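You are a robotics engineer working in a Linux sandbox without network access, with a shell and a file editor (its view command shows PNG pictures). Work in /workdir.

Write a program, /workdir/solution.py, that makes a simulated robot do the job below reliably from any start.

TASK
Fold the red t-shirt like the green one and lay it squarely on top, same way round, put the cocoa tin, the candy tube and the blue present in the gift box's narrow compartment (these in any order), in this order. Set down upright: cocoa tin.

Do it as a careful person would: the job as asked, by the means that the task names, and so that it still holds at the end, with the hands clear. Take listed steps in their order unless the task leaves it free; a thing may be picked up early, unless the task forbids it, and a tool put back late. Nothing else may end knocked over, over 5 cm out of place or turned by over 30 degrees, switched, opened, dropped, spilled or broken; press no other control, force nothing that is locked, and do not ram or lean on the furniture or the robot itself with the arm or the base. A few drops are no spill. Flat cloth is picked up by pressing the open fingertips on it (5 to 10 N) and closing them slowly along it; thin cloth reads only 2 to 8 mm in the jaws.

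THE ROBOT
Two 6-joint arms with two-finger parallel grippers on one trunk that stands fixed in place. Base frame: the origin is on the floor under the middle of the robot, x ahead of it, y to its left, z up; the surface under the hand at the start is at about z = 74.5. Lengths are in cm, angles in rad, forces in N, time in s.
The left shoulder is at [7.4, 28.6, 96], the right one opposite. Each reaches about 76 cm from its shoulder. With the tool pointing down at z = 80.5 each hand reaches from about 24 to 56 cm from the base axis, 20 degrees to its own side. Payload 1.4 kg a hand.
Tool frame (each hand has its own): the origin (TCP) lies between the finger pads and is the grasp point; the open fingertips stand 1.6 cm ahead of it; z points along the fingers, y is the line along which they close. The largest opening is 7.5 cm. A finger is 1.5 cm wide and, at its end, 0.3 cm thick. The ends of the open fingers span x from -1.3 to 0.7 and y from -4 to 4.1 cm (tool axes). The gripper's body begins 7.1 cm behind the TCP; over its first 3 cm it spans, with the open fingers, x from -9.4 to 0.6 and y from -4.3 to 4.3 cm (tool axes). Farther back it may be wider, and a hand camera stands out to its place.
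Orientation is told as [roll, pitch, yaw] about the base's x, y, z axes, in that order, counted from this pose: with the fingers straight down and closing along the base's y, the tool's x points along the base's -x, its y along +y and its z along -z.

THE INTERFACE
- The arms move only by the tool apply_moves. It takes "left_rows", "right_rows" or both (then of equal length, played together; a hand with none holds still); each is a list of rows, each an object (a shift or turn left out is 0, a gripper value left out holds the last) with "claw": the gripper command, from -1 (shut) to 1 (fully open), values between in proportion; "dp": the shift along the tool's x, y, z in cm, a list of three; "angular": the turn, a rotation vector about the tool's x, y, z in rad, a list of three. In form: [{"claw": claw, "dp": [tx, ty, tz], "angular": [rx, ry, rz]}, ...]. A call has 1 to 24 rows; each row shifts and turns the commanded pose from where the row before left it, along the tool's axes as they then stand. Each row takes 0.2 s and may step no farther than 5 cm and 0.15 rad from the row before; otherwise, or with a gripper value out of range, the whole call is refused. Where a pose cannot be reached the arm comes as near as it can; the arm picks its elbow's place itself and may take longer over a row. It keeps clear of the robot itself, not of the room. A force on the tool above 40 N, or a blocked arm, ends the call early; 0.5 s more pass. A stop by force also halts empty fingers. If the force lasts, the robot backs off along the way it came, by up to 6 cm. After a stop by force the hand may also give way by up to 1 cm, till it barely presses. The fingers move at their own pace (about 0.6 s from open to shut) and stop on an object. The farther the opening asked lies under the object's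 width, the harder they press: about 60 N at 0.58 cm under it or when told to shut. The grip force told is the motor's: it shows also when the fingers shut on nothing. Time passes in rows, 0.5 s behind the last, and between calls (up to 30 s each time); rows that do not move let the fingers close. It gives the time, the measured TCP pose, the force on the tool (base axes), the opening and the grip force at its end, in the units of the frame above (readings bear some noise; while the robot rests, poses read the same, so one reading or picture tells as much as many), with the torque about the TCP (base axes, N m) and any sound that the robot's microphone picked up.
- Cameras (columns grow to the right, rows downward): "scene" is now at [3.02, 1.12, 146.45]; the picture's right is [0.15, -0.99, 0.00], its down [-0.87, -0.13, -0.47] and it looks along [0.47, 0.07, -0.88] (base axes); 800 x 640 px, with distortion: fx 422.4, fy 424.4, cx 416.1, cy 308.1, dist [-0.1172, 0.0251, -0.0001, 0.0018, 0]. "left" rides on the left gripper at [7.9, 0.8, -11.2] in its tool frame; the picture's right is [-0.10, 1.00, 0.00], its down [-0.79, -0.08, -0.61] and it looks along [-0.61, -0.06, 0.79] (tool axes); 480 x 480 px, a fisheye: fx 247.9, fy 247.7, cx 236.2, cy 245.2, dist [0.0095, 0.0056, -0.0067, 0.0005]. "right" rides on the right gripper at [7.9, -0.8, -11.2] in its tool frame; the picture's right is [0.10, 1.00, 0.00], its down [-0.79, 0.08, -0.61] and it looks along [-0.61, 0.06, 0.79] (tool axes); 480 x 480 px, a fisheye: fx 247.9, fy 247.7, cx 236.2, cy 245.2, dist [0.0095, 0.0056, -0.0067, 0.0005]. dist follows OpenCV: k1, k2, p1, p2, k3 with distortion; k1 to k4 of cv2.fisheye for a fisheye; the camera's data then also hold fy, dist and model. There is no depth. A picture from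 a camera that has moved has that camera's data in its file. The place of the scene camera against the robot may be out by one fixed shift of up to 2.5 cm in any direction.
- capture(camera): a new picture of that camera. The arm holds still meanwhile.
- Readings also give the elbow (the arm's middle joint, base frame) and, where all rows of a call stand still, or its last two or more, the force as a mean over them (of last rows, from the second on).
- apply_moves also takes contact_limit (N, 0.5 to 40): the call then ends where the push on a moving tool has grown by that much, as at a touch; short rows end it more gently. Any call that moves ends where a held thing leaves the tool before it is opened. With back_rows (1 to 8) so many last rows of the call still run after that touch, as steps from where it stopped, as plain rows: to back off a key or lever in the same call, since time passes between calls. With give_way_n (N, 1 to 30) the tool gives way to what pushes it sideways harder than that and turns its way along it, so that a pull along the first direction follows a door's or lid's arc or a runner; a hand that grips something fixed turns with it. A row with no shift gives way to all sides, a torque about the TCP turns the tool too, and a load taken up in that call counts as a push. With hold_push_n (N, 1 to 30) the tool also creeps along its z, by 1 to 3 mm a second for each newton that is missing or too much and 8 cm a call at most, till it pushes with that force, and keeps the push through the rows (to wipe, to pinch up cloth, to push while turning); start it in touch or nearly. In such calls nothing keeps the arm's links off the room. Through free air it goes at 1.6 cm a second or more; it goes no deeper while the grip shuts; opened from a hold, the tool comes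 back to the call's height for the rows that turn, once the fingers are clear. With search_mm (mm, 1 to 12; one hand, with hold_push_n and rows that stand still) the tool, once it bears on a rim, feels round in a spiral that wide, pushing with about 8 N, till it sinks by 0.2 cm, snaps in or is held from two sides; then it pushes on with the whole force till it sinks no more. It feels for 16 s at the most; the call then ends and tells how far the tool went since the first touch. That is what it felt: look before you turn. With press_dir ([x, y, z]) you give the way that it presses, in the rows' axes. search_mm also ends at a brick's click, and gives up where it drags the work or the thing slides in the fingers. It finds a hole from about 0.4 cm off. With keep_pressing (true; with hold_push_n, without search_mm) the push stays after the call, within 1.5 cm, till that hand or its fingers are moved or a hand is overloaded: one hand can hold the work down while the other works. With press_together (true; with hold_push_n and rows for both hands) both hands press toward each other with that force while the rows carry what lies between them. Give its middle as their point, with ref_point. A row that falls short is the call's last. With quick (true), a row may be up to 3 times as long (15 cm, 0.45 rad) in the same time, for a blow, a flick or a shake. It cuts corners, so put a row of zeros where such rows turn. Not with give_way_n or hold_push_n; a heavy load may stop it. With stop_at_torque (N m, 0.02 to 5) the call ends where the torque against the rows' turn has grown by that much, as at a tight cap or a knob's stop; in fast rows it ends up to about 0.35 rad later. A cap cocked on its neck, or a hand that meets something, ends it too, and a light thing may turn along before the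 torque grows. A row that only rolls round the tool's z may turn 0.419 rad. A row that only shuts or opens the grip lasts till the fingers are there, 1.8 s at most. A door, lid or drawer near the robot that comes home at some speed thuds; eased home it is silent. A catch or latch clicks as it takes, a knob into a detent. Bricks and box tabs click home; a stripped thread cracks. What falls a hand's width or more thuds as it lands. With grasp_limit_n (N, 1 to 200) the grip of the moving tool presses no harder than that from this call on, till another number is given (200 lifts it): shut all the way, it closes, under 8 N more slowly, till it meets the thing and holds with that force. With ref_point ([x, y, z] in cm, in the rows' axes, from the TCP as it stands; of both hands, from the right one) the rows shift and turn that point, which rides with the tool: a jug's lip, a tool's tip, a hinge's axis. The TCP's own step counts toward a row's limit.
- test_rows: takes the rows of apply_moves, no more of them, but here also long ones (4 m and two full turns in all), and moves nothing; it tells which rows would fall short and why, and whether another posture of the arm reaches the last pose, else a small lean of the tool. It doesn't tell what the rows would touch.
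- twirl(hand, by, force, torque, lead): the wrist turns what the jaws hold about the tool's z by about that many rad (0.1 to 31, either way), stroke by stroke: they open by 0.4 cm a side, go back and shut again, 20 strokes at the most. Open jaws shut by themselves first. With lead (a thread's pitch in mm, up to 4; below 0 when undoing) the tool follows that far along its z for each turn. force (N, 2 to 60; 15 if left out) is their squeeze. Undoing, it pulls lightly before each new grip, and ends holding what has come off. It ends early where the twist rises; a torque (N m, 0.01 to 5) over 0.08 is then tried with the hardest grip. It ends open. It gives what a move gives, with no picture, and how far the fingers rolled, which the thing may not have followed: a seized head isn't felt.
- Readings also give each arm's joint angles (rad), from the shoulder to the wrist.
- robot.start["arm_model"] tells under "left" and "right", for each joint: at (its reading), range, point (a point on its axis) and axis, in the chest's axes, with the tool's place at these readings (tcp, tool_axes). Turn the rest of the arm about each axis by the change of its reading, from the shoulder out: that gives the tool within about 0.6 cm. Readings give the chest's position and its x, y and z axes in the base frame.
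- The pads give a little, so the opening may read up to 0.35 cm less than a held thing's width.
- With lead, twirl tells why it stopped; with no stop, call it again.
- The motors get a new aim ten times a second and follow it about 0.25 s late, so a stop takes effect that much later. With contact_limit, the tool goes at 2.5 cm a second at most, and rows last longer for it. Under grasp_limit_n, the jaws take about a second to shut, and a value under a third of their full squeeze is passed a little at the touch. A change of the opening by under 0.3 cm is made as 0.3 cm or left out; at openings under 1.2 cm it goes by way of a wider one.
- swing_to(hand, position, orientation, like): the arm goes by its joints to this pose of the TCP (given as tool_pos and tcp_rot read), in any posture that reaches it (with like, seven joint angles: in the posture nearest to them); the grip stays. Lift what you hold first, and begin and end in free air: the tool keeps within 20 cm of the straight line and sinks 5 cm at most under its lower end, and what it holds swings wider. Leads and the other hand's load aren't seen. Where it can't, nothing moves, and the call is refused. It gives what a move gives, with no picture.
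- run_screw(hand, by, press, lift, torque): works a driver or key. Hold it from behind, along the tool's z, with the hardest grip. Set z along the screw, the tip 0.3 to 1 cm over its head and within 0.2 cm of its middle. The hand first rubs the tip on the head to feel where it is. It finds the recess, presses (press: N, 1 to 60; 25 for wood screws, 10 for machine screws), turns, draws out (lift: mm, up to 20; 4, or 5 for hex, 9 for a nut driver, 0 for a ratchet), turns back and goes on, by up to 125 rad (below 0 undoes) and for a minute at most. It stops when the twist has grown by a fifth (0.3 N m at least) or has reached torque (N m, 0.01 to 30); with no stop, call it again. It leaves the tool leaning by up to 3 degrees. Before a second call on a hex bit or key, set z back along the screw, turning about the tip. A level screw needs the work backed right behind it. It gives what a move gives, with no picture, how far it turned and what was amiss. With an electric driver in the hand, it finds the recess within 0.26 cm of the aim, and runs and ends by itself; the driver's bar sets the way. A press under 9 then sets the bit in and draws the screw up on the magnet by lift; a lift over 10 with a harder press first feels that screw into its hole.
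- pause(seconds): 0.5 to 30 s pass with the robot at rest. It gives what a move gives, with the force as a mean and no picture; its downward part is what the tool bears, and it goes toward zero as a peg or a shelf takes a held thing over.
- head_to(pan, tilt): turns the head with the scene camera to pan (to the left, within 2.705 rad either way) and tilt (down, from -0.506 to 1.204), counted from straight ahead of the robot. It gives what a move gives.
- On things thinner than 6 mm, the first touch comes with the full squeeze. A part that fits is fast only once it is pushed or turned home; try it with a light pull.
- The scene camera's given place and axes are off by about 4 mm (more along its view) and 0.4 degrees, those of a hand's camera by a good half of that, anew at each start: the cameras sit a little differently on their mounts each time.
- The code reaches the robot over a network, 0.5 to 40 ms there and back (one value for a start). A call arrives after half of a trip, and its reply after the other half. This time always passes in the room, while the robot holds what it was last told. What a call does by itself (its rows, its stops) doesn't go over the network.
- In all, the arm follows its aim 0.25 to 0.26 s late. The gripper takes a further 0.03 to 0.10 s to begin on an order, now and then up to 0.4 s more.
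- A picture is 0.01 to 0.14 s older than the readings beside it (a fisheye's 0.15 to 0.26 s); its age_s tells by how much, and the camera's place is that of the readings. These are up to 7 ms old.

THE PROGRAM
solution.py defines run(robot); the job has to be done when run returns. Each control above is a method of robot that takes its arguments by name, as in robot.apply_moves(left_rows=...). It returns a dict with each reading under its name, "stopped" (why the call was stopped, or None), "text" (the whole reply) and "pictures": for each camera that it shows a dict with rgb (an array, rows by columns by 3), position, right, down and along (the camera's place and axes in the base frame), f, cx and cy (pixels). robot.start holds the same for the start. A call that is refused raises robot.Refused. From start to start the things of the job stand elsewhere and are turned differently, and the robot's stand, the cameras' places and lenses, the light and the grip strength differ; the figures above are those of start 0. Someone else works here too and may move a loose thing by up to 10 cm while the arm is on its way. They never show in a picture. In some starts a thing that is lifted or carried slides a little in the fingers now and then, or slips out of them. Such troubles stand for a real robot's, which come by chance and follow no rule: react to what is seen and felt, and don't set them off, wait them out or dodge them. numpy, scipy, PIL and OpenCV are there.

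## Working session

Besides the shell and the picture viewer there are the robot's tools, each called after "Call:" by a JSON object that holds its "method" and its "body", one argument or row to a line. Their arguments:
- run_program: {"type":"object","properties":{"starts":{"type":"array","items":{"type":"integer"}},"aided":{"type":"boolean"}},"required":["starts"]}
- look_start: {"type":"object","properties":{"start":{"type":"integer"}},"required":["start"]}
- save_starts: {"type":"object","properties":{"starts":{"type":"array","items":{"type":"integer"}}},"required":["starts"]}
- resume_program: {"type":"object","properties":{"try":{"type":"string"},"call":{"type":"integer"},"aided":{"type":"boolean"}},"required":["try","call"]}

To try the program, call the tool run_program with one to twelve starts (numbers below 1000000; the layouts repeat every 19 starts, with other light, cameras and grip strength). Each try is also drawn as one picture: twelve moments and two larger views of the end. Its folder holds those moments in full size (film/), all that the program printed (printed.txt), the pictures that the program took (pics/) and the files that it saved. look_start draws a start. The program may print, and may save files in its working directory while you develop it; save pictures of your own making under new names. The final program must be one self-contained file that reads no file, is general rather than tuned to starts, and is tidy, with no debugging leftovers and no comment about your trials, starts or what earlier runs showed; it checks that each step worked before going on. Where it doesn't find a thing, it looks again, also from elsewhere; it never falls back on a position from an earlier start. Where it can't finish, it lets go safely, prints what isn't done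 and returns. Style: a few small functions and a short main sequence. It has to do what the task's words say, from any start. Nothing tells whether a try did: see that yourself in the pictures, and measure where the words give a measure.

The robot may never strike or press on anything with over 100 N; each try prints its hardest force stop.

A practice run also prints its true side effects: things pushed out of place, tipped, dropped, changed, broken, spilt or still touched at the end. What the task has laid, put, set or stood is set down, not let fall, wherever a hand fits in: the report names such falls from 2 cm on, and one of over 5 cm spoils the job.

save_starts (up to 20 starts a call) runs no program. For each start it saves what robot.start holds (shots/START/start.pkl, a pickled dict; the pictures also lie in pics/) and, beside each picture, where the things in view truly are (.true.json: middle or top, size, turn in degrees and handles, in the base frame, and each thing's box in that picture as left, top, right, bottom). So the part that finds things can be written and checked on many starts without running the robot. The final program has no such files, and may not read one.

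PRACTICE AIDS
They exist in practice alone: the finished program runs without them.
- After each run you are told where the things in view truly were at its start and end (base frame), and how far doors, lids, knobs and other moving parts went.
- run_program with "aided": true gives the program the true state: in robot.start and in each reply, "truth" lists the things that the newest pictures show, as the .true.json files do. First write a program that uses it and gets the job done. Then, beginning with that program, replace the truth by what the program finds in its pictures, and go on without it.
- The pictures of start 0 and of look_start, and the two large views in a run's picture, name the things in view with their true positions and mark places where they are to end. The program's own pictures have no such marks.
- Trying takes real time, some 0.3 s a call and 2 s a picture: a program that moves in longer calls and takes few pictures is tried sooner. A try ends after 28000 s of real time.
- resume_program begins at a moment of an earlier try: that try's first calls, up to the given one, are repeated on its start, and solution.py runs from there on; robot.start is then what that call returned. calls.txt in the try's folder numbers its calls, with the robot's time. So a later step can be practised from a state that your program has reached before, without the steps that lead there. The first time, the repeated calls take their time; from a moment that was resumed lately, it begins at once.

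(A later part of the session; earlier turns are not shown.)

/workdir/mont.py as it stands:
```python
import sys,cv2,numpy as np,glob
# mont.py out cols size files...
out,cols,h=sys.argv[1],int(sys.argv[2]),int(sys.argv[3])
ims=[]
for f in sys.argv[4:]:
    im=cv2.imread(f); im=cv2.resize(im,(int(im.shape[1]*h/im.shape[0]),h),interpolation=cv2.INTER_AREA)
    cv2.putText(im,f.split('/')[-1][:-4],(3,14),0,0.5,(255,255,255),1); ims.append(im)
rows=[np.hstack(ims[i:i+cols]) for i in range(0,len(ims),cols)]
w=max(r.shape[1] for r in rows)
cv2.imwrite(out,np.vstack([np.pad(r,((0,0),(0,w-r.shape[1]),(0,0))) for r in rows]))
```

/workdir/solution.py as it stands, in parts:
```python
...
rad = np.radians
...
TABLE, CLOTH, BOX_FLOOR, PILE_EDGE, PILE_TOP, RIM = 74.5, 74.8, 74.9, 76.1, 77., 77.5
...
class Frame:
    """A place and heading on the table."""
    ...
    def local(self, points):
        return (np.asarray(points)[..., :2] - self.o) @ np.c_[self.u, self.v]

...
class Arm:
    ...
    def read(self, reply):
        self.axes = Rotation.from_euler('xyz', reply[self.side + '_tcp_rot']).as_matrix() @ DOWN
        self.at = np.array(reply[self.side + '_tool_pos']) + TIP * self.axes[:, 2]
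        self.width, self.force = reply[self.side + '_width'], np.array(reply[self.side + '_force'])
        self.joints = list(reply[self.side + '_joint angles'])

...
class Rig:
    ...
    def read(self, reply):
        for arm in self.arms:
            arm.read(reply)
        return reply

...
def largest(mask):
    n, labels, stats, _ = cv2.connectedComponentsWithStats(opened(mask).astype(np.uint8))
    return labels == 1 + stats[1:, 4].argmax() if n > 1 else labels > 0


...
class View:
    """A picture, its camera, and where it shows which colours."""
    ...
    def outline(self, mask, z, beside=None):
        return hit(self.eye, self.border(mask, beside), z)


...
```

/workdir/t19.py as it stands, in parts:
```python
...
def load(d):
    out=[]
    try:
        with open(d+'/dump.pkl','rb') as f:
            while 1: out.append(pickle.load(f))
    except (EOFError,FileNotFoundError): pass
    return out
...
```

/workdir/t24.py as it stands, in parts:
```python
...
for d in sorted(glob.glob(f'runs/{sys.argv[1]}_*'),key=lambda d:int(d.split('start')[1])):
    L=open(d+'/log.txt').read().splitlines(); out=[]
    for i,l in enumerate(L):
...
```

View /workdir/v/m.png

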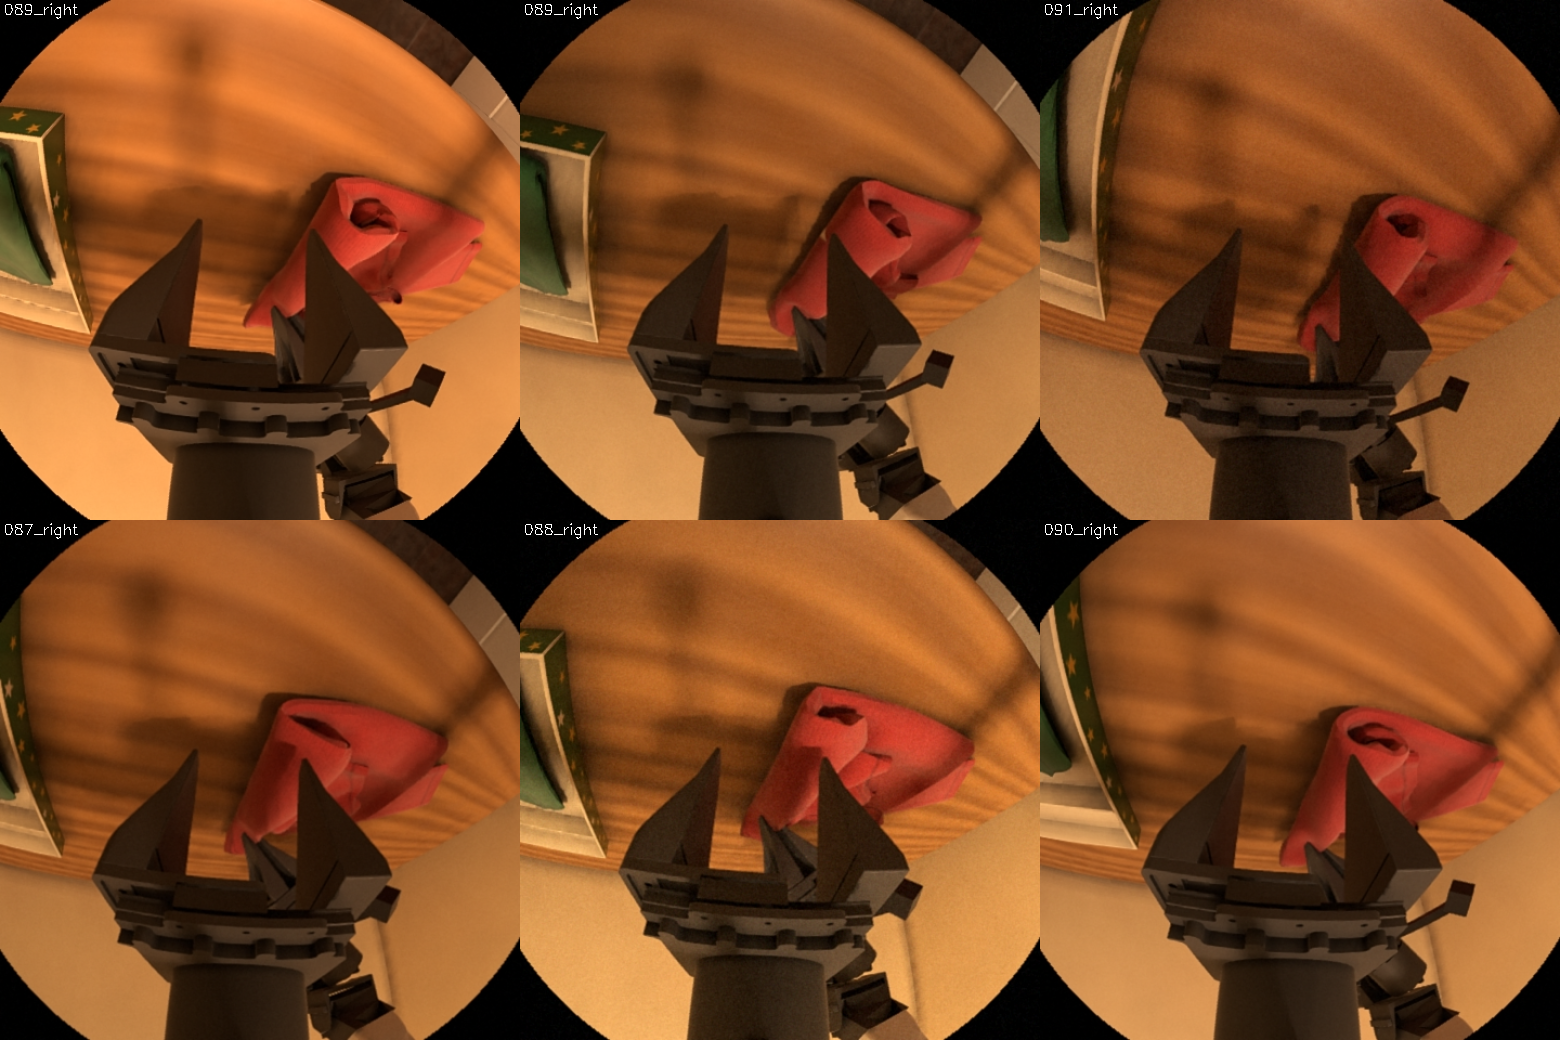

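```bash
cd /workdir; cat t25.py | head -20; cat > t26.py <<'E'
import sys,glob,json,re,numpy as np,cv2
import solution as S
from solution import *
S.say=lambda *a:None
def pic(f):
    d=json.load(open(f[:-4]+'.json')); d['rgb']=cv2.imread(f)[...,::-1]; return d
for d in sorted(glob.glob('runs/%s_*'%sys.argv[1])):
    log=open(d+'/log.txt').read()
    if 'expect' not in log: continue
    t=log[log.index('\nexpect'):]
    pl=re.findall(r'place \((\S+) (\S+) (\S+)°\)',t)[1]
    up=Frame((float(pl[0]),float(pl[1])),rad(float(pl[2])))
    near,e0,e1=map(float,re.search(r'near (\S+) edge v (\S+?)\.\.(\S+)',t).groups())
    f=sorted(glob.glob(d+'/pics/*_right.png'))[4]
    v=View(pic(f))
    u,w=up.local(v.outline(largest(v.red),TABLE+1.5)).T
    n=np.sort(u[np.abs(w)<6])[5]
    es=[np.sort(w[np.abs(u-n-k)<1.])[1] for k in (2.1,4,6,9)]
    fx=re.findall(r'fix right (\[.*?\]) \[.*?\] (\S+)',t)
    offs=re.findall(r'off \[array\(\[(.*?)\]',t)
    ws=re.findall(r'widths \[(.*?)\]',t)
    print(d[-2:],'near %.1f seen %.1f | edge %.1f seen'%(near,n,e0),np.round(es,1),'| err',fx[0][0],'fix',fx[1],'| Loff',offs[1],'Roff',offs[3],ws[:2])
E
python3 t26.py 032; python3 t26.py 031
```

```text
# offline gift finding on pictures of earlier runs: prints the spill of the best and of the false fits
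import sys,json,glob
from PIL import Image
exec(open('solution.py').read())
def pic(f):
    d=json.load(open(f[:-4]+'.json')); d['rgb']=np.array(Image.open(f).convert('RGB')); return d
out=[]; say=lambda *a: out.append(a)
if __name__=='__main__':
  for f in sys.argv[1:]:
    v=View(pic(f)); line=f.split('/')[1][4:]+' '+f[-13:-10]
    for g in make_gifts():
        out.clear(); ok=find_gift(v,g,-55); S=sorted([o for o in out if o[0]=='   spill'],key=lambda o:-o[3])
        best=[o for o in S if ok and np.linalg.norm(o[2]-g.middle)<1]; other=[o for o in S if not ok or np.linalg.norm(o[2]-g.middle)>5]
        line+=' | %s %s'%(g.name[-4:], '%s%s %.1f %.2f s%.2f'%(g.middle[:2].round().astype(int),'L'*int(g.lying),*best[0][3:]) if best else 'NONE')
        if other: o=other[0]; line+=' (%s %.1f %.2f s%.2f)'%(o[2][:2].astype(int),*o[3:])
    print(line,flush=True)
20 near 19.5 seen 19.1 | edge -5.2 seen [-3.2 -3.  -2.8 -2.6] | err [-0.2  0.6 -0.2] fix ('[ 0.4 -1.8 -0.2]', '0.99') | Loff  0.3, -1.3 Roff  0.4, -1.1 ['0.57', '0.7']
21 near 20.6 seen 19.7 | edge -6.1 seen [-4.2 -4.3 -4.3 -4.3] | err [0.2 0.9 0.1] fix ('[ 0.9 -1.6 -0.1]', '1.0') | Loff  0.1, -1.  Roff  0.5, -1.5 ['0.68', '0.76']
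23 near 21.5 seen 21.8 | edge -6.9 seen [-2.8 -2.6 -2.1 -1.6] | err [ 0.1 -0.3 -0.2] fix ('[-0.  -3.4 -0.1]', '1.0') | Loff  0.3, -1.4 Roff  0.6, -0.3 ['0.7', '0.72']
24 near 20.5 seen 20.0 | edge -6.9 seen [-0.8 -0.7 -0.7  2.4] | err [-0.  -0.2  0.1] fix ('[ 0.2  0.  -0.3]', '0.76') | Loff  0.4, -1.  Roff  0.8, -4.7 ['0.76', '0.0']
26 near 21.4 seen 21.0 | edge -6.6 seen [-1.5 -1.5 -1.8 -2.2] | err [-0.   0.  -0.1] fix ('[ 1.  -4.2 -0.1]', '1.0') | Loff  0.5, -1.1 Roff  0.2, -2.6 ['0.7', '0.46']
27 near 21.1 seen 20.9 | edge -6.9 seen [-3.3 -3.1 -2.8 -2.5] | err [-0.3 -0.6  0.2] fix ('[ 0.7 -3.2 -0.1]', '1.0') | Loff  0.1, -0.9 Roff -0.1, -1.2 ['0.65', '0.65']
28 near 21.3 seen 20.5 | edge -6.6 seen [-0.7 -0.3 -0.3  2.2] | err [ 0.7 -1.1 -0.3] fix ('[ 0.5  1.2 -0.3]', '0.74') | Loff  0.3, -1.7 Roff  0.3, -3.6 ['0.76', '0.0']
30 near 19.5 seen 19.8 | edge -7.6 seen [-0.2 -0.   0.6  1.6] | err [ 0.2 -1.6 -0.1] fix ('[-0.1 -0.4 -0.2]', '0.92') | Loff  0.2, -0.9 Roff  1.1, -4.4 ['0.72', '0.0']
31 near 21.0 seen 21.7 | edge -7.3 seen [-1.8 -2.2 -2.5 -2.9] | err [-0.2 -0.4 -0.3] fix ('[-0.1 -0.2 -0.3]', '0.78') | Loff  0.7, -1.  Roff  1.8, -3.8 ['0.84', '0.0']
33 near 21.1 seen 22.3 | edge -7.0 seen [-1.9 -1.8 -1.4 -1.2] | err [-0.5 -1.3 -0.6] fix ('[-1.1  0.7 -0.2]', '0.81') | Loff -0.1, -1.2 Roff  1.3, -3.3 ['0.89', '0.0']
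35 near 21.2 seen 20.9 | edge -6.9 seen [-3.9 -3.9 -4.  -4.1] | err [-0.6  1.2  0.3] fix ('[ 1.  -2.2 -0. ]', '1.0') | Loff  0.1, -0.8 Roff -0.2, -3.9 ['0.82', '0.31']
37 near 21.4 seen 21.5 | edge -7.0 seen [-2.2 -2.  -2.  -1.9] | err [-1.1  0.3  0.1] fix ('[-0.3  0.1 -0.3]', '0.79') | Loff  0.3, -1.  Roff  0.9, -3.8 ['0.73', '0.0']
t0 near 20.5 seen 21.1 | edge -8.4 seen [-4.1 -4.  -3.8 -3.4] | err [-0.  -1.3 -0.3] fix ('[-0.2 -3.6 -0. ]', '1.0') | Loff  0.7, -1.  Roff  0.5, -0.5 ['0.62', '0.69']
10 near 21.9 seen 20.8 | edge -9.1 seen [-5.8 -5.8 -5.5 -5.5] | err [0.3 0.7 0.1] fix ('[ 0.5 -2.6 -0. ]', '1.0') | Loff  0.1, -0.4 Roff  0.7, -0.1 ['0.68', '0.81']
12 near 21.8 seen 21.5 | edge -8.9 seen [-5.2 -5.2 -4.9 -4.6] | err [ 0.4 -0.4  0. ] fix ('[ 0.2 -3.2 -0.2]', '1.0') | Loff  0.2, -0.7 Roff  0.6, -0.6 ['0.73', '0.59']
13 near 21.4 seen 21.0 | edge -7.5 seen [-2.6 -2.4 -2.3 -2. ] | err [-0.1 -1.  -0.3] fix ('[-0.3 -4.9 -0.2]', '1.0') | Loff  0.3, -1.2 Roff  0.2, -0.2 ['0.4', '0.43']
14 near 21.1 seen 22.0 | edge -8.3 seen [-5.3 -5.  -4.7 -4.2] | err [ 0.2 -0.6 -0.3] fix ('[-0.4 -2.4 -0.1]', '1.0') | Loff  0.2, -1.1 Roff  0.4, -0.6 ['0.42', '0.74']
15 near 21.3 seen 21.2 | edge -8.7 seen [-4.4 -4.2 -3.8 -1.3] | err [ 0.3 -0.7 -0.4] fix ('[ 0.2 -3.7 -0.2]', '1.0') | Loff  0.4, -1.2 Roff 0.7, 0.2 ['0.39', '0.36']
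16 near 21.7 seen 20.9 | edge -8.6 seen [-6.8 -6.8 -6.7 -6.6] | err [ 0.1 -0.   0.1] fix ('[ 0.7 -1.3  0. ]', '1.0') | Loff  0.2, -0.9 Roff  0.7, -0.1 ['0.33', '0.23']
17 near 22.2 seen 20.6 | edge -8.2 seen [-8.3 -8.2 -8.1 -8. ] | err [0.5 1.7 0.2] fix ('[1.2 0.  0.1]', '0.95') | Loff  0.3, -1.1 Roff  0.1, -1.4 ['0.72', '0.68']
t3 near 22.5 seen 21.1 | edge -8.8 seen [-6.3 -6.3 -5.9 -5.4] | err [ 0.  -0.2 -0.3] fix ('[-0.1 -2.  -0.1]', '1.0') | Loff  0.1, -1.2 Roff 1.2, 0.5 ['0.4', '0.79']
t6 near 21.3 seen 21.6 | edge -8.7 seen [-8.1 -8.1 -8.2 -8.2] | err [-0.8  1.  -0.1] fix ('[-0.4 -0.2  0.1]', '1.0') | Loff -0.1, -1.  Roff  0.8, -1.1 ['0.64', '0.59']
t7 near 21.1 seen 20.9 | edge -8.9 seen [-7.2 -7.  -7.  -6.9] | err [-0.3  1.1 -0.1] fix ('[-0.5 -1.8  0.1]', '1.0') | Loff  0.6, -0.9 Roff -0.1, -1.4 ['0.58', '0.77']
t9 near 21.9 seen 21.8 | edge -7.5 seen [-4.5 -4.6 -4.5 -4.3] | err [-0.1 -0.6 -0. ] fix ('[ 0.6 -2.7  0.1]', '1.0') | Loff  0.4, -1.2 Roff  0.4, -0.3 ['0.3', '0.65']
```

```bash
cd /workdir; sed -n '/^edges/,$p' runs/032_start37/log.txt | cut -c1-220 | head -120
```

```text
edges [-11.2  10.3 -10.6   8. ]
box [ 54.83 -19.54   0.11] 0.85
TRUE END corners [[9.9, 7.3], [-9.7, 5.9], [-11.1, -9.6], [9.3, -10.5]] own [[7.0, 3.8], [7.7, -6.5], [1.5, 0.8], [3.6, -8.0]] neck [ 9.8 -0.6] top 80.4
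find cocoa tin 2.49 0.74 [ 42.7 -45.6  77.5] 0 0; 1.22 0.27 [ 43.  -46.   76.8] 308 1;
find candy tube 4.69 0.70 [ 50.1 -49.5  78.2] 0 0; 3.30 0.43 [ 51.7 -51.2  76.3] 312 1;
find blue present 2.76 0.42 [ 55.  -41.5  76.3] 11 0; 2.74 0.43 [ 55.  -41.5  76.3] 104 0;
plan cocoa tin 1.8 [-23.  35.] [ 6. 35.] [13.3 -0.7]
refind cocoa tin 0.84 [-0.  -0.9  0.2] 0.0
refind cocoa tin 0.87 [-0.1  0.1 -0.1] 0.0
grip    t=285 r [ 43.6 -46.9  78.6] d[ 0.2  0.2 -0.5] a[-23.  36.   0.] F[-3.  1.  0.] w 4.48
   want [ 42.9 -46.4  78. ]
in hand 0.77 [ 0.1   0.02 -0.05 -0.32]
fix right [ 0.   0.2 -0.3] [-1.  2.  0.] 0.96 215
low -4  t=297 r [ 68.6 -18.7  79.3] d[ 0.4  0.1 -0.1] a[ 8. 38.  0.] F[ 2.  0. -0.] w 4.48
   want [ 69.  -18.7  80.7]
set     t=298 r [ 69.2 -18.6  79.3] d[-0.1  0.  -0.9] a[ 8. 40.  0.] F[4. 0. 5.] w 4.48
in hand 0.44 [-0.36  0.32  0.02  0.07]
   lean -4.0
find cocoa tin 2.03 0.27 [ 68.5 -19.5  77.5] 0 0; 1.31 -0.07 [ 69.2 -19.8  76.7] -19 1;
find candy tube 4.47 0.66 [ 50.1 -49.5  78.2] 0 0; 2.30 0.31 [ 51.  -50.3  76.3] 312 1;
find blue present 2.72 0.42 [ 55.  -41.5  76.3] 14 0; 2.72 0.42 [ 55.  -41.5  76.3] 14 0;
plan candy tube 1.5 [-64.  40.] [ 6. 40.] [13.3  6.1]
refind candy tube 0.78 [-0.4 -0.2  1.4] 0.0
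refind candy tube 0.7 [-0.2  0.3 -0.3] 0.0
grip    t=323 r [ 50.6 -49.9  80.7] d[-0.1 -0.  -0.6] a[-64.  41.   0.] F[-2.  2.  1.] w 3.53
   want [ 49.6 -49.7  80.2]
in hand 0.74 [ 0.53 -0.66 -0.19  0.37]
fix right [ 0.1 -0.2 -0.3] [-1.  2.  1.] 0.99 204
LAPSE stopped in row 3 (right hand): the arm was blocked; the commanded pose is now the measured one
TROUBLE t=338 r [ 70.3 -10.8  86.1] d[0. 0. 0.] a[10. 62.  3.] F[-1. -0.  2.] w 3.50
stopped in row 3 (right hand): the arm was blocked; the commanded pose is now the measured one
RETRY   t=348 r [ 49.8 -47.4  85.2] d[-0.6  0.4  0.7] a[-62.  39.  -0.] F[ 3. -1. -1.] w 5.38
stopped in row 3 (right hand): the arm was blocked; the commanded pose is now the measured one
find cocoa tin 0.95 -0.17 [ 70.3 -13.5  76.8] 99 1; 0.82 -0.19 [ 70.4 -13.8  76.7] 90 1;
find candy tube 4.51 0.68 [ 59.3 -46.1  76.4] 122 1; 4.50 0.67 [ 59.4 -46.2  76.4] 122 1;
find blue present 2.72 0.41 [ 55.1 -41.4  76.3] 96 0; 2.72 0.44 [ 55.  -41.6  76.2] 10 0;
find cocoa tin 1.09 -0.01 [ 70.2 -13.3  76.7] 92 1; 1.08 -0.00 [ 70.2 -13.6  76.8] 88 1;
find cocoa tin 1.45 0.02 [ 70.3 -13.8  76.8] 99 1; 1.44 0.02 [ 70.3 -13.8  76.8] 98 1;
find cocoa tin 0.77 0.08 [26.2 -0.9 76.8] 360 1; 0.74 0.06 [26.2 -0.8 76.8] 180 1;
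find cocoa tin 0.48 -0.33 [ 59.4 -47.3  76.7] 305 1; 0.43 -0.35 [ 57.9 -45.5  76.8] 130 1;
find cocoa tin
plan blue present -0.2 [ 7. 40.] [26. 40.] [13.3 -7.6]
refind blue present 0.69 [ 0.1 -0.5  0.3] 3.0
refind blue present 0.74 [-0.   0.3 -0.1] -1.0
grip    t=386 r [ 56.4 -41.4  76.9] d[ 0.1 -0.2 -0.4] a[ 9. 40. -0.] F[-4.  0.  1.] w 4.12
   want [ 55.4 -41.5  76.3]
in hand 0.74 [ 0.18  0.5   0.18 -0.26]
fix right [-0.1  0.1 -0.3] [0. 1. 0.] 0.96 205
low 11  t=395 r [ 70.3 -25.   79.6] d[ 0.1  0.5 -0.6] a[24. 41. -1.] F[-7.  0.  1.] w 4.12
   want [ 70.1 -25.   79.3]
set     t=397 r [ 70.5 -24.9  77.8] d[-0.1  0.5 -1.2] a[24. 41. -1.] F[ 0. -1.  2.] w 4.12
in hand 0.54 [-0.34  0.06  0.13 -0.02]
   lean 19.0
LAPSE stopped in row 3 (right hand): the force on the tool passed its limit at 40 N (the readings are from after the stop); the commanded pose is now the measured one
find cocoa tin 1.24 0.01 [ 70.3 -13.6  76.8] 98 1; 1.16 0.02 [ 70.2 -13.6  76.8] 99 1;
find candy tube 5.04 0.83 [ 61.1 -45.5  76.3] 121 1; 5.03 0.82 [ 61.1 -45.5  76.3] 122 1;
find blue present 2.41 0.45 [ 69.6 -26.3  76.3] 26 0; 2.41 0.45 [ 69.6 -26.3  76.3] 26 0;
find cocoa tin 0.99 -0.03 [ 70.1 -13.4  76.7] 95 1; 0.98 -0.04 [ 70.3 -13.4  76.7] 96 1;
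find cocoa tin 1.26 -0.09 [ 70.2 -13.7  76.8] 278 1; 1.25 -0.04 [ 70.4 -13.8  76.8] 88 1;
find cocoa tin 0.85 0.23 [ 26.  -20.6  76.8] 183 1; 0.85 0.24 [ 26.  -20.6  76.8] 183 1;
find cocoa tin 0.82 0.06 [ 61.  -45.6  76.8] 251 1; 0.73 0.07 [ 61.2 -45.1  76.8] 250 1;
find cocoa tin
```

```bash
cd /workdir; cat sum.py; for r in 031 032; do python3 sum.py $r; for d in runs/${r}_*; do echo -n "${d: -2}: "; grep -E '^off' $d/log.txt | tr '\n' ' '; echo; done; done
```

```text
# sum.py RUN : one line per start with the final corners (near-left, near-right, far-right, far-left) in the green shirt's frame
import sys,glob,re,json,numpy as np
rows=[]
for d in sorted(glob.glob(f'runs/{sys.argv[1]}_*'),key=lambda d:int(d.split('start')[1])):
    L=open(d+'/log.txt').read().splitlines(); n=d.split('start')[1]
    tag=sys.argv[2] if len(sys.argv)>2 else 'END'
    e=[l for l in L if l.startswith('TRUE '+tag)]; k=int(sys.argv[3]) if len(sys.argv)>3 else -1
    w=' '.join(re.sub(r'[\[\]]','',l.split('widths')[1]).strip() for l in L if 'widths' in l)
    ed=[l for l in L if l.startswith('near')]; ed=ed[-1].replace('near ','').replace('edge v ','') if ed else ''
    bad=[L[i+1][:60] if l.startswith('TROUBLE') else l[:70] for i,l in enumerate(L) if l.startswith(('TROUBLE','LAPSE','RETRY'))]
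    s=''
    if e:
        c=np.array(json.loads(re.search(r'corners (\[\[.*?\]\])',e[k])[1])); c=c[np.argsort((np.arctan2(c[:,1],c[:,0])-np.pi/2)%(2*np.pi))]
        neck=np.array(re.search(r'neck \[(.*?)\]',e[k])[1].split(),float); top=float(e[k].split()[-1])
        rows.append(np.r_[c.ravel(),neck,top]); s=' '.join('%5.1f,%5.1f'%tuple(p) for p in c)+' n%5.1f,%4.1f %.1f'%(*neck,top)
    print('%3s'%n,s,'|',ed,'|',w,*bad[:3])
if rows:
    for f in (np.median,np.std): print('   ',' '.join('%5.1f'%x for x in f(rows,0)))
  0 -11.0,  8.8 -12.2, -8.6   8.1, -8.9   8.0, 10.0 n  9.0,-0.5 81.0 | 20.5 -8.4..-8.0 | 0.22, 0.21 0.22 0.62 0.69
  3 -10.4,  8.6 -11.5,-10.3   7.1,-10.3   7.3,  9.3 n  8.4,-1.5 80.5 | 22.5 -8.8..-8.7 | 0.22, 0.29 0.22 0.4 0.79
  6  -9.4,  8.9  -8.9,-10.3   8.9,-10.9   9.4,  7.8 n  9.6,-2.0 81.0 | 21.3 -8.7..-8.4 | 0.22, 0.22 0.22 0.64 0.59
  7 -11.0,  9.0 -12.2, -9.1   5.7,-11.2   8.1,  9.1 n  7.0,-1.6 80.5 | 21.1 -8.9..-9.0 | 0.24, 0.22 0.22 0.58 0.77
  9 -10.7,  6.8  -6.9, -9.1  11.5, -8.8   6.4, 11.7 n  9.5, 2.7 81.1 | 21.9 -7.5..-8.1 | 0.23, 0.3 0.15 0.3 0.65
 10 -11.3,  9.5 -11.6, -8.7   7.5,-11.1   6.1, 11.9 n  8.2, 0.1 80.3 | 21.9 -9.1..-8.4 | 0.24, 0.2 0.22 0.68 0.81
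 12 -11.9,  9.4 -12.7, -9.1   8.3, -9.2   7.6,  9.7 n  7.7, 0.3 80.7 | 21.8 -8.9..-8.3 | 0.23, 0.19 0.23 0.73 0.59
 13 -11.1,  7.3 -12.3, -9.3   8.3, -9.9   7.7,  9.9 n  8.9,-0.4 80.1 | 21.4 -7.5..-7.4 | 0.22, 0.22 0.19 0.4 0.43 LAPSE stopped in row 3 (right hand): the force on the tool passed its 
 14 -11.1,  6.8  -9.1, -8.6   9.0, -7.8   8.6,  9.3 n  8.9, 1.1 80.7 | 21.1 -8.3..-8.2 | 0.22, 0.19 0.22 0.42 0.74 LAPSE stopped in row 1 (left hand): the force on the tool passed its l
 15 -10.3,  7.5 -10.1, -9.8   8.9,-10.2   6.4, 10.7 n  9.4,-0.3 80.5 | 21.3 -8.7..-7.3 | 0.22, 0.22 0.22 0.39 0.36
 16  -9.4,  8.9 -10.5, -6.8   8.6, -8.2   8.9,  7.0 n  7.1, 0.0 82.1 | 21.7 -8.6..-8.6 | 0.23, 0.23 0.2 0.33 0.23 0.2 0.46 RETRY pinch RETRY pinch
 17 -10.4,  9.8 -11.7, -8.5   9.3, -9.5   8.2,  9.3 n  8.9,-0.5 80.9 | 22.2 -8.2..-8.7 | 0.23, 0.23 0.23 0.72 0.68
    -10.8   8.9 -11.6  -9.1   8.4  -9.7   7.8   9.5   8.9  -0.3  80.7
      0.7   1.0   1.7   0.9   1.3   1.1   1.0   1.3   0.9   1.2   0.5
t0: off -0.4 tilt 0.0 
10: off -2.2 tilt 0.0 off -2.1 tilt 0.9 off -0.6 tilt 1.7 
12: off -1.3 tilt 0.0 off -1.1 tilt 0.5 
13: off -2.8 tilt 0.0 off -0.7 tilt 1.1 
14: off 0.6 tilt 0.0 
15: off -1.4 tilt 0.0 off 0.0 tilt 0.6 
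16: off -0.8 tilt 0.0 
17: off -0.2 tilt 0.0 
t3: off -1.4 tilt 0.0 off -0.6 tilt 0.6 
t6: off -1.0 tilt 0.0 off 1.1 tilt 0.4 off 0.2 tilt -0.0 
t7: off -0.9 tilt 0.0 off -0.0 tilt 0.4 
t9: off -1.7 tilt 0.0 off -3.1 tilt 0.7 off -1.9 tilt 1.9 
 20 -11.5,  6.2  -8.5, -8.4   9.2,-10.6   8.8,  9.8 n  9.7, 1.2 80.7 | 19.5 -5.2..-6.7 | 0.25, 0.17 0.2 0.57 0.7
 21 -11.8,  8.1  -9.0, -9.2   8.2,-10.0   8.2,  9.4 n  9.3, 0.8 80.4 | 20.6 -6.1..-7.5 | 0.23, 0.23 0.23 0.68 0.76 RETRY   t=273 r [ 24.  -31.5  85.6] d[ 0.  -0.3 -0.4] a[-74.  24.   0.
 23 -10.3,  7.3 -11.8, -7.9   9.6, -8.9   8.8,  9.3 n  9.0, 0.1 80.7 | 21.5 -6.9..-6.6 | 0.2, 0.2 0.2 0.7 0.72
 24  | 20.9 -6.2..-5.7 | 0.25, 0.25 0.22 0.76 0.0 0.0 0.0 0.79 0.0 0.0 0.0 0.83 0.0 0.0 0.0 RETRY pinch RETRY pinch RETRY pinch
 26  -9.7, 10.5 -12.1, -6.9   5.7, -9.4  10.2,  9.9 n  9.5, 1.7 80.6 | 21.4 -6.6..-6.1 | 0.22, 0.24 0.22 0.7 0.46
 27  -9.7,  8.5 -12.0, -7.6   8.5, -9.2   8.7,  8.9 n  9.1, 0.4 80.8 | 21.1 -6.9..-7.0 | 0.22, 0.24 0.19 0.65 0.65 RETRY set
 28  | 21.3 -6.3..-5.7 | 0.23, 0.21 0.21 0.76 0.0 0.0 0.0 0.71 0.0 0.0 0.0 0.69 0.0 0.0 0.0 RETRY pinch RETRY pinch RETRY pinch
 30  | 19.3 -7.7..-7.2 | 0.23, 0.16 0.23 0.72 0.0 0.0 0.0 0.72 0.0 0.0 0.0 0.79 0.0 0.0 0.0 LAPSE [('right', "row 1 (row 1: the arm can't take that pose from this RETRY pinch RETRY pinch
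 31 -10.5,  6.7 -12.1, -8.5   8.9, -9.0   9.7,  9.8 n  9.3, 0.4 80.2 | 21.2 -6.9..-7.6 | 0.2, 0.2 0.2 0.84 0.0 0.0 0.0 0.84 0.4 RETRY pinch RETRY pinch RETRY pinch
 33  | 21.1 -5.7..-4.6 | 0.26, 0.17 0.23 0.89 0.0 0.0 0.2 0.99 0.0 0.0 0.0 LAPSE [('right', "row 1 (row 1: the arm can't take that pose from this RETRY pinch RETRY pinch
 35  -8.3, 10.0 -10.4, -8.7   7.2,-11.3  10.2,  8.9 n 10.0, 0.1 80.3 | 21.2 -6.9..-6.6 | 0.23, 0.2 0.2 0.82 0.31
 37  -9.7,  5.9 -11.1, -9.6   9.3,-10.5   9.9,  7.3 n  9.8,-0.6 80.4 | 21.6 -6.0..-6.2 | 0.22, 0.22 0.2 0.73 0.0 0.0 0.0 0.73 0.53 RETRY pinch RETRY pinch RETRY pinch
    -10.0   7.7 -11.4  -8.4   8.7  -9.7   9.2   9.4   9.4   0.4  80.5
      1.0   1.6   1.3   0.8   1.2   0.8   0.7   0.8   0.3   0.7   0.2
20: off 1.1 tilt 0.0 off 0.9 tilt -0.4 
21: off 1.3 tilt 0.0 off 1.0 tilt -0.5 
23: off -1.3 tilt 0.0 off -1.2 tilt 0.5 off -0.0 tilt 1.0 
24: 
26: off -1.3 tilt 0.0 off -0.4 tilt 0.5 
27: off -0.6 tilt 0.0 
28: 
30: 
31: off -0.8 tilt 0.0 
33: 
35: off 2.9 tilt 0.0 off 0.2 tilt -1.2 
37: off 1.0 tilt 0.0 off 1.1 tilt -0.4 
```

```bash
cd /workdir; D=runs/032_start37; ls $D; awk '$0 ~ /t ?= ?(29[0-9]|3[2-4][0-9])/' $D/calls.txt | cut -c1-200 | head -60; head -3 $D/calls.txt; ls $D/pics | grep png | tail -42 | tr '\n' ' '
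```

```text
calls.txt
film
film.png
log.txt
pics
printed.txt
solution.py
1 3.2 s apply_moves
2 4.3 s head_to
3 5.4 s pause
044_left.png 055_scene.png 064_scene.png 068_left.png 072_left.png 083_right.png 086_right.png 114_scene.png 117_left.png 121_left.png 132_right.png 136_right.png 151_right.png 158_right.png 165_right.png 193_scene.png 196_scene.png 199_right.png 203_right.png 210_right.png 220_right.png 225_scene.png 228_right.png 232_right.png 239_right.png 252_right.png 256_scene.png 259_scene.png 262_scene.png 265_right.png 268_right.png 271_right.png 274_right.png 279_right.png 285_right.png 292_right.png 300_scene.png 303_scene.png 306_scene.png 309_right.png 312_right.png 315_right.png 
```

```bash
cd /workdir; D=runs/032_start37; sed -n '195,275p' $D/calls.txt | tr '\n' ';'; python3 mont.py v/m.png 3 480 $D/pics/{210,220,232,239,252}_right.png $D/pics/256_scene.png
```

```text
195 315.1 s pause;196 315.2 s capture;197 316.5 s apply_moves;198 317.2 s apply_moves;199 318.3 s pause;200 318.3 s capture;201 319.7 s apply_moves;202 320.4 s apply_moves;203 323.2 s apply_moves;204 328.9 s apply_moves;205 329.9 s pause;206 329.9 s capture;207 330.9 s apply_moves;208 332.7 s apply_moves;209 333.8 s apply_moves;210 335.0 s apply_moves;211 336.4 s apply_moves;212 338.0 s apply_moves;213 343.5 s apply_moves;214 345.1 s apply_moves;215 346.4 s apply_moves;216 347.8 s apply_moves;217 348.8 s pause;218 348.9 s capture;219 350.0 s apply_moves;220 352.6 s apply_moves;221 353.7 s pause;222 353.7 s capture;223 356.6 s head_to;224 357.6 s pause;225 357.6 s capture;226 360.1 s head_to;227 361.2 s pause;228 361.2 s capture;229 363.6 s apply_moves;230 364.6 s pause;231 364.6 s capture;232 366.9 s apply_moves;233 368.0 s pause;234 368.0 s capture;235 370.0 s apply_moves;236 371.1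 s pause;237 371.1 s capture;238 377.1 s apply_moves;239 378.2 s pause;240 378.2 s capture;241 379.5 s apply_moves;242 380.4 s apply_moves;243 381.5 s pause;244 381.5 s capture;245 382.8 s apply_moves;246 383.8 s apply_moves;247 386.5 s apply_moves;248 390.0 s apply_moves;249 391.1 s pause;250 391.1 s capture;251 392.4 s apply_moves;252 393.1 s apply_moves;253 394.5 s apply_moves;254 395.3 s apply_moves;255 396.9 s apply_moves;256 398.0 s pause;257 398.0 s capture;258 399.3 s apply_moves;259 400.3 s apply_moves;260 401.7 s apply_moves;261 404.9 s apply_moves;262 406.1 s head_to;263 407.2 s pause;264 407.2 s capture;265 410.4 s head_to;266 411.5 s pause;267 411.5 s capture;268 414.1 s head_to;269 415.1 s pause;270 415.2 s capture;271 417.8 s apply_moves;272 418.8 s pause;273 418.9 s capture;274 421.1 s apply_moves;275 422.1 s pause;
```

View /workdir/v/m.png

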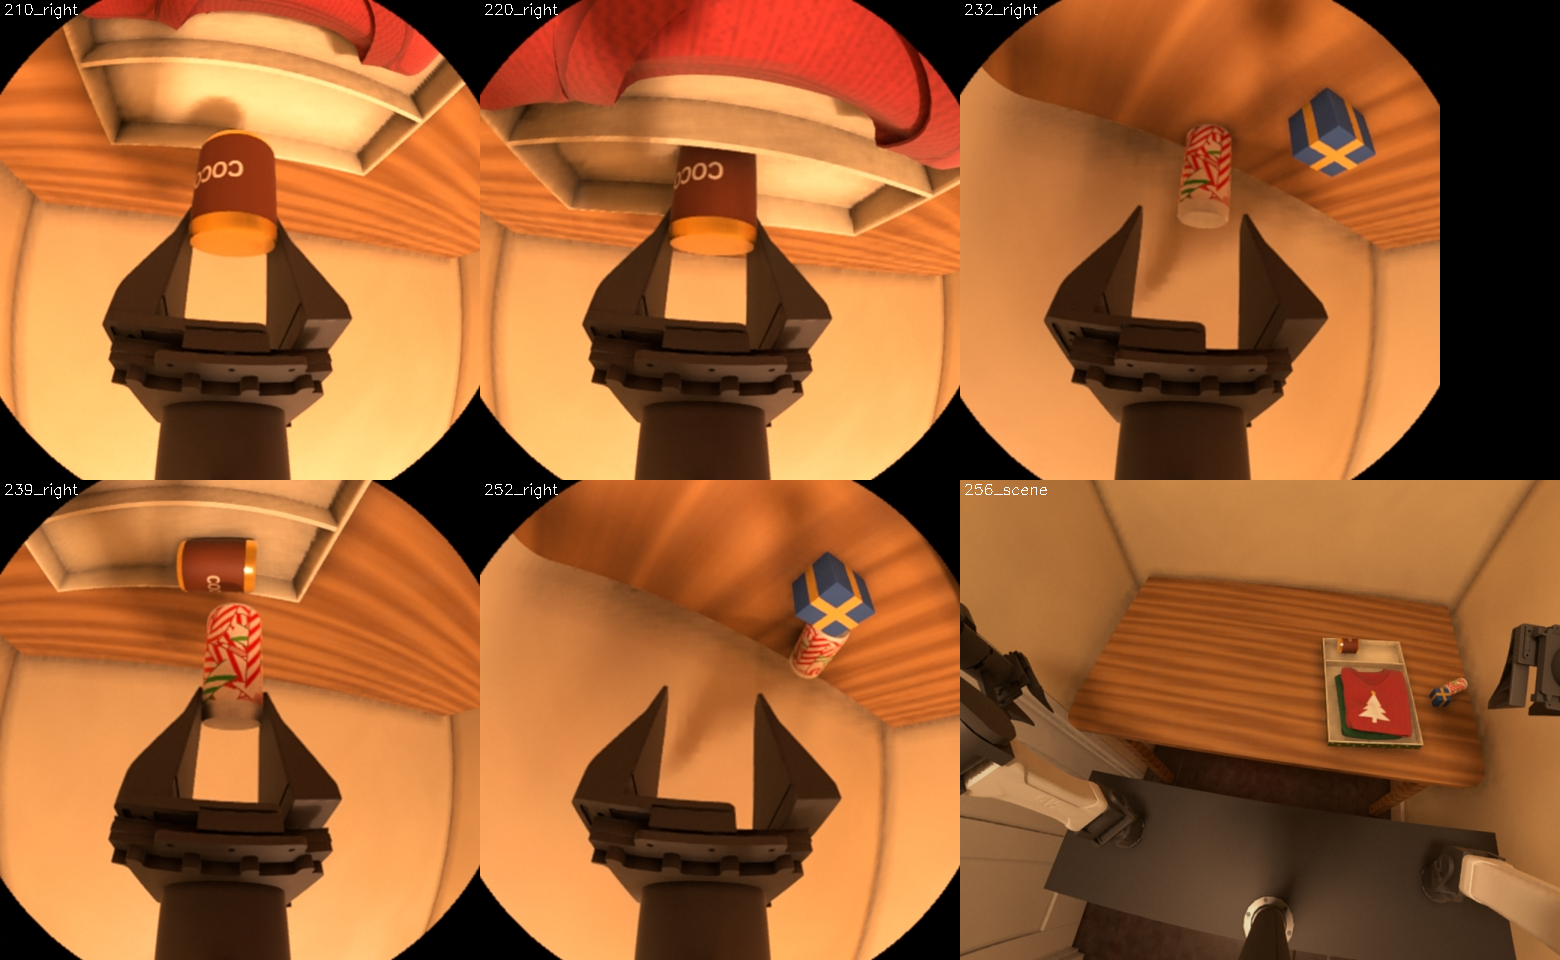

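```bash
cd /workdir; cat fake.py; cat plans.sh; python3 - <<'E'
import json,numpy as np
for n in (210,220,232,239):
    d=json.load(open('runs/032_start37/pics/%d_right.json'%n)); 
    A=np.array([d['right'],d['down'],d['along']]).T
    T=np.array([[.10,1,0],[-.79,.08,-.61],[-.61,.06,.79]]).T
    R=A@np.linalg.inv(T); p=np.array(d['position'])-R@[7.9,-.8,-11.2]+1.6*R[:,2]
    print(n,p.round(1),np.degrees(np.arccos(-R[2,2])).round(), d.keys() if n==210 else '')
E
grep -E "survey|^true" runs/032_start37/log.txt
```

```text
# dry run of solution.py against an ideal robot with truth in place of vision; reports the worst lack of clearance
import sys,pickle,json,glob,os,numpy as np
exec(open('/workdir/solution.py').read())
class Fake:
    class Refused(Exception): pass
    def __init__(s,n):
        s.start=pickle.load(open(f'/workdir/shots/{n}/start.pkl','rb'))
        s.start['truth']=json.load(open(f'/workdir/shots/{n}/pics/000_scene.true.json'))['things']
        s.r=dict(s.start); s.rig=Rig(s); s.worst=[]
    def apply_moves(s,**k):
        n=max(len(k.get(x+'_rows',[])) for x in ('left','right')); w=(0,)
        for i in range(n):
          for side in ('left','right'):
            for row in k.get(side+'_rows',[])[i:i+1]:
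                R=Rotation.from_euler('xyz',s.r[side+'_tcp_rot']).as_matrix()@DOWN
                assert np.linalg.norm(row['dp'])<=5 and np.linalg.norm(row['angular'])<=.15,row
                s.r[side+'_tool_pos']=np.array(s.r[side+'_tool_pos'])+R@row['dp']
                s.r[side+'_tcp_rot']=Rotation.from_matrix(R@turned(row['angular'])@DOWN).as_euler('xyz')
                s.r[side+'_width']=max((row['claw']+1)*3.75,s.__dict__.get('held',.6))
          s.rig.read(s.r); l=s.rig.lacks({a:(a.at,a.axes) for a in s.rig.arms},70)
          if l.max()>w[0]: w=(round(l.max(),1),(['plate','reach','plat','foot','floor','wall']*2+['arms']*30)[l.argmax()]+'LR '[min(l.argmax()//6,2)],'row',i,s.rig.L.at.round(),s.rig.R.at.round())
        if w[0]>1.1:
            f=sys._getframe()
            while f.f_code.co_name in ('apply_moves','send','move','travel','settle','jaws'): f=f.f_back
            s.worst.append(f'{f.f_code.co_name}:{f.f_lineno} '+' '.join(map(str,w)))
        s.r['t']+=.5+.2*n
        return dict(s.r)
    def capture(s,camera): return dict(s.start)
    def __getattr__(s,n): return lambda **k: dict(s.r)
def survey(eyes,view):
    r=f.start; eyes.rig.wall=f.rig.wall=min(truth(r,k)['centre'][1] for k in ('coc','can','blu'))-7
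    return true_frame(r,'flat gift')
def find_pile(view): return true_frame(f.start,'flat gift'),true_frame(f.start,'folded green')
place=lambda *a:shirt_frame(f.start)
largest=lambda *a:None
Eyes.offset=lambda *a,**k: np.zeros(2)
Eyes.error=lambda *a,**k: np.zeros(3)
def find_upper(view,g,z=0):
    P=np.array([(21.5,-8),(44,-8),(44,16),(21.5,16)]); t=np.linspace(0,1,40)[:,None]
    return g,g.world(np.vstack([a+(b-a)*t for a,b in zip(P,np.roll(P,-1,0))]))
def find_gift(view,gift,z=0):
    if gift.middle is None: t=truth(f.start,gift.name); gift.middle,gift.yaw=np.array(t['centre']),rad(t['yaw'])
    f.held=gift.width; return True
_mg=move_gift
def move_gift(rig,eyes,gift,plan,*a):
    _mg(rig,eyes,gift,plan,*a); gift.yaw=plan[2][0]; gift.lying=False
class V:
    red=wood=None
    def rims(s): pass
    def outline(s,*a): pass
    def hide_hand(s,*a): return s
check_shirt=lambda *a:0
fold_left=lambda *a:2.
Eyes.near_end=lambda *a:-11.2
def place(*a):
    F=shirt_frame(f.start); short=26-F.world(SHIRT)[:,0].min(); f.looks=f.__dict__.get('looks',0)+1
    return F.shifted(short*F.u) if f.looks>1 and short>2 else F
dump=lambda *a:np.zeros((4,2))
Eyes.hand=lambda *a: V()
def scenes(s):
    s.rig.park(); yield V()
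Eyes.scenes=scenes
def refind_gift(v,g): f.held=g.width; return True
in_hand=lambda v,a,g,h:h
fix_hand=lambda *a:None
find_box=lambda v,b:b
_pa=pack_all
def pack_all(*a):
    r=_pa(*a); f.held=.3; return r
os.chdir('/tmp')
for n in sys.argv[1:]:
    f=Fake(int(n)); run(f); print(n,'t=%.0f'%f.r['t'],*f.worst,sep='\n   ',flush=True)
grep -E "^plan|TROUBLE|^true" /tmp/log.txt | sed 's/^true.*/@/' | tr '\n' ';' | tr '@' '\n' | sed 's/plan//g; s/  */ /g;s/\.\([] ]\)/\1/g;s/cocoa //g;s/candy //g;s/blue //g'; echo
210 [ 68.6 -19.   85.9] 40.0 dict_keys(['position', 'right', 'down', 'along', 'f', 'cx', 'cy', 'fy', 'dist', 'model', 'age_s'])
220 [ 69.  -18.6  79.2] 40.0 
232 [ 48.2 -48.   83. ] 40.0 
239 [ 68.  -11.3  89.6] 44.0 
true (33.5 24.8 -7°) (54.7 -19.4 6°) (49.9 -20.0 6°)
survey -52.75 [ 0.   0.  -2.1]
```

```bash
cd /workdir; D=runs/032_start37; ls $D/film; cat $D/printed.txt | head; python3 - <<'E'
import cv2,numpy as np
D='runs/032_start37/pics/'
ims=[cv2.resize(cv2.imread(D+'%d_scene.png'%n)[180:380,460:700],None,fx=3,fy=3,interpolation=cv2.INTER_CUBIC) for n in (225,256)]
b=[cv2.resize(cv2.imread(D+'%d_right.png'%n),(720,720)) for n in (228,232)]
cv2.imwrite('v/m.png',np.vstack([np.hstack(ims),np.hstack(b)]))
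E
```

```text
00_0s.png
01_28s.png
02_49s.png
03_79s.png
04_103s.png
05_143s.png
06_180s.png
07_255s.png
08_296s.png
09_361s.png
10_407s.png
11_425s.png
Not done: cocoa tin, candy tube
```

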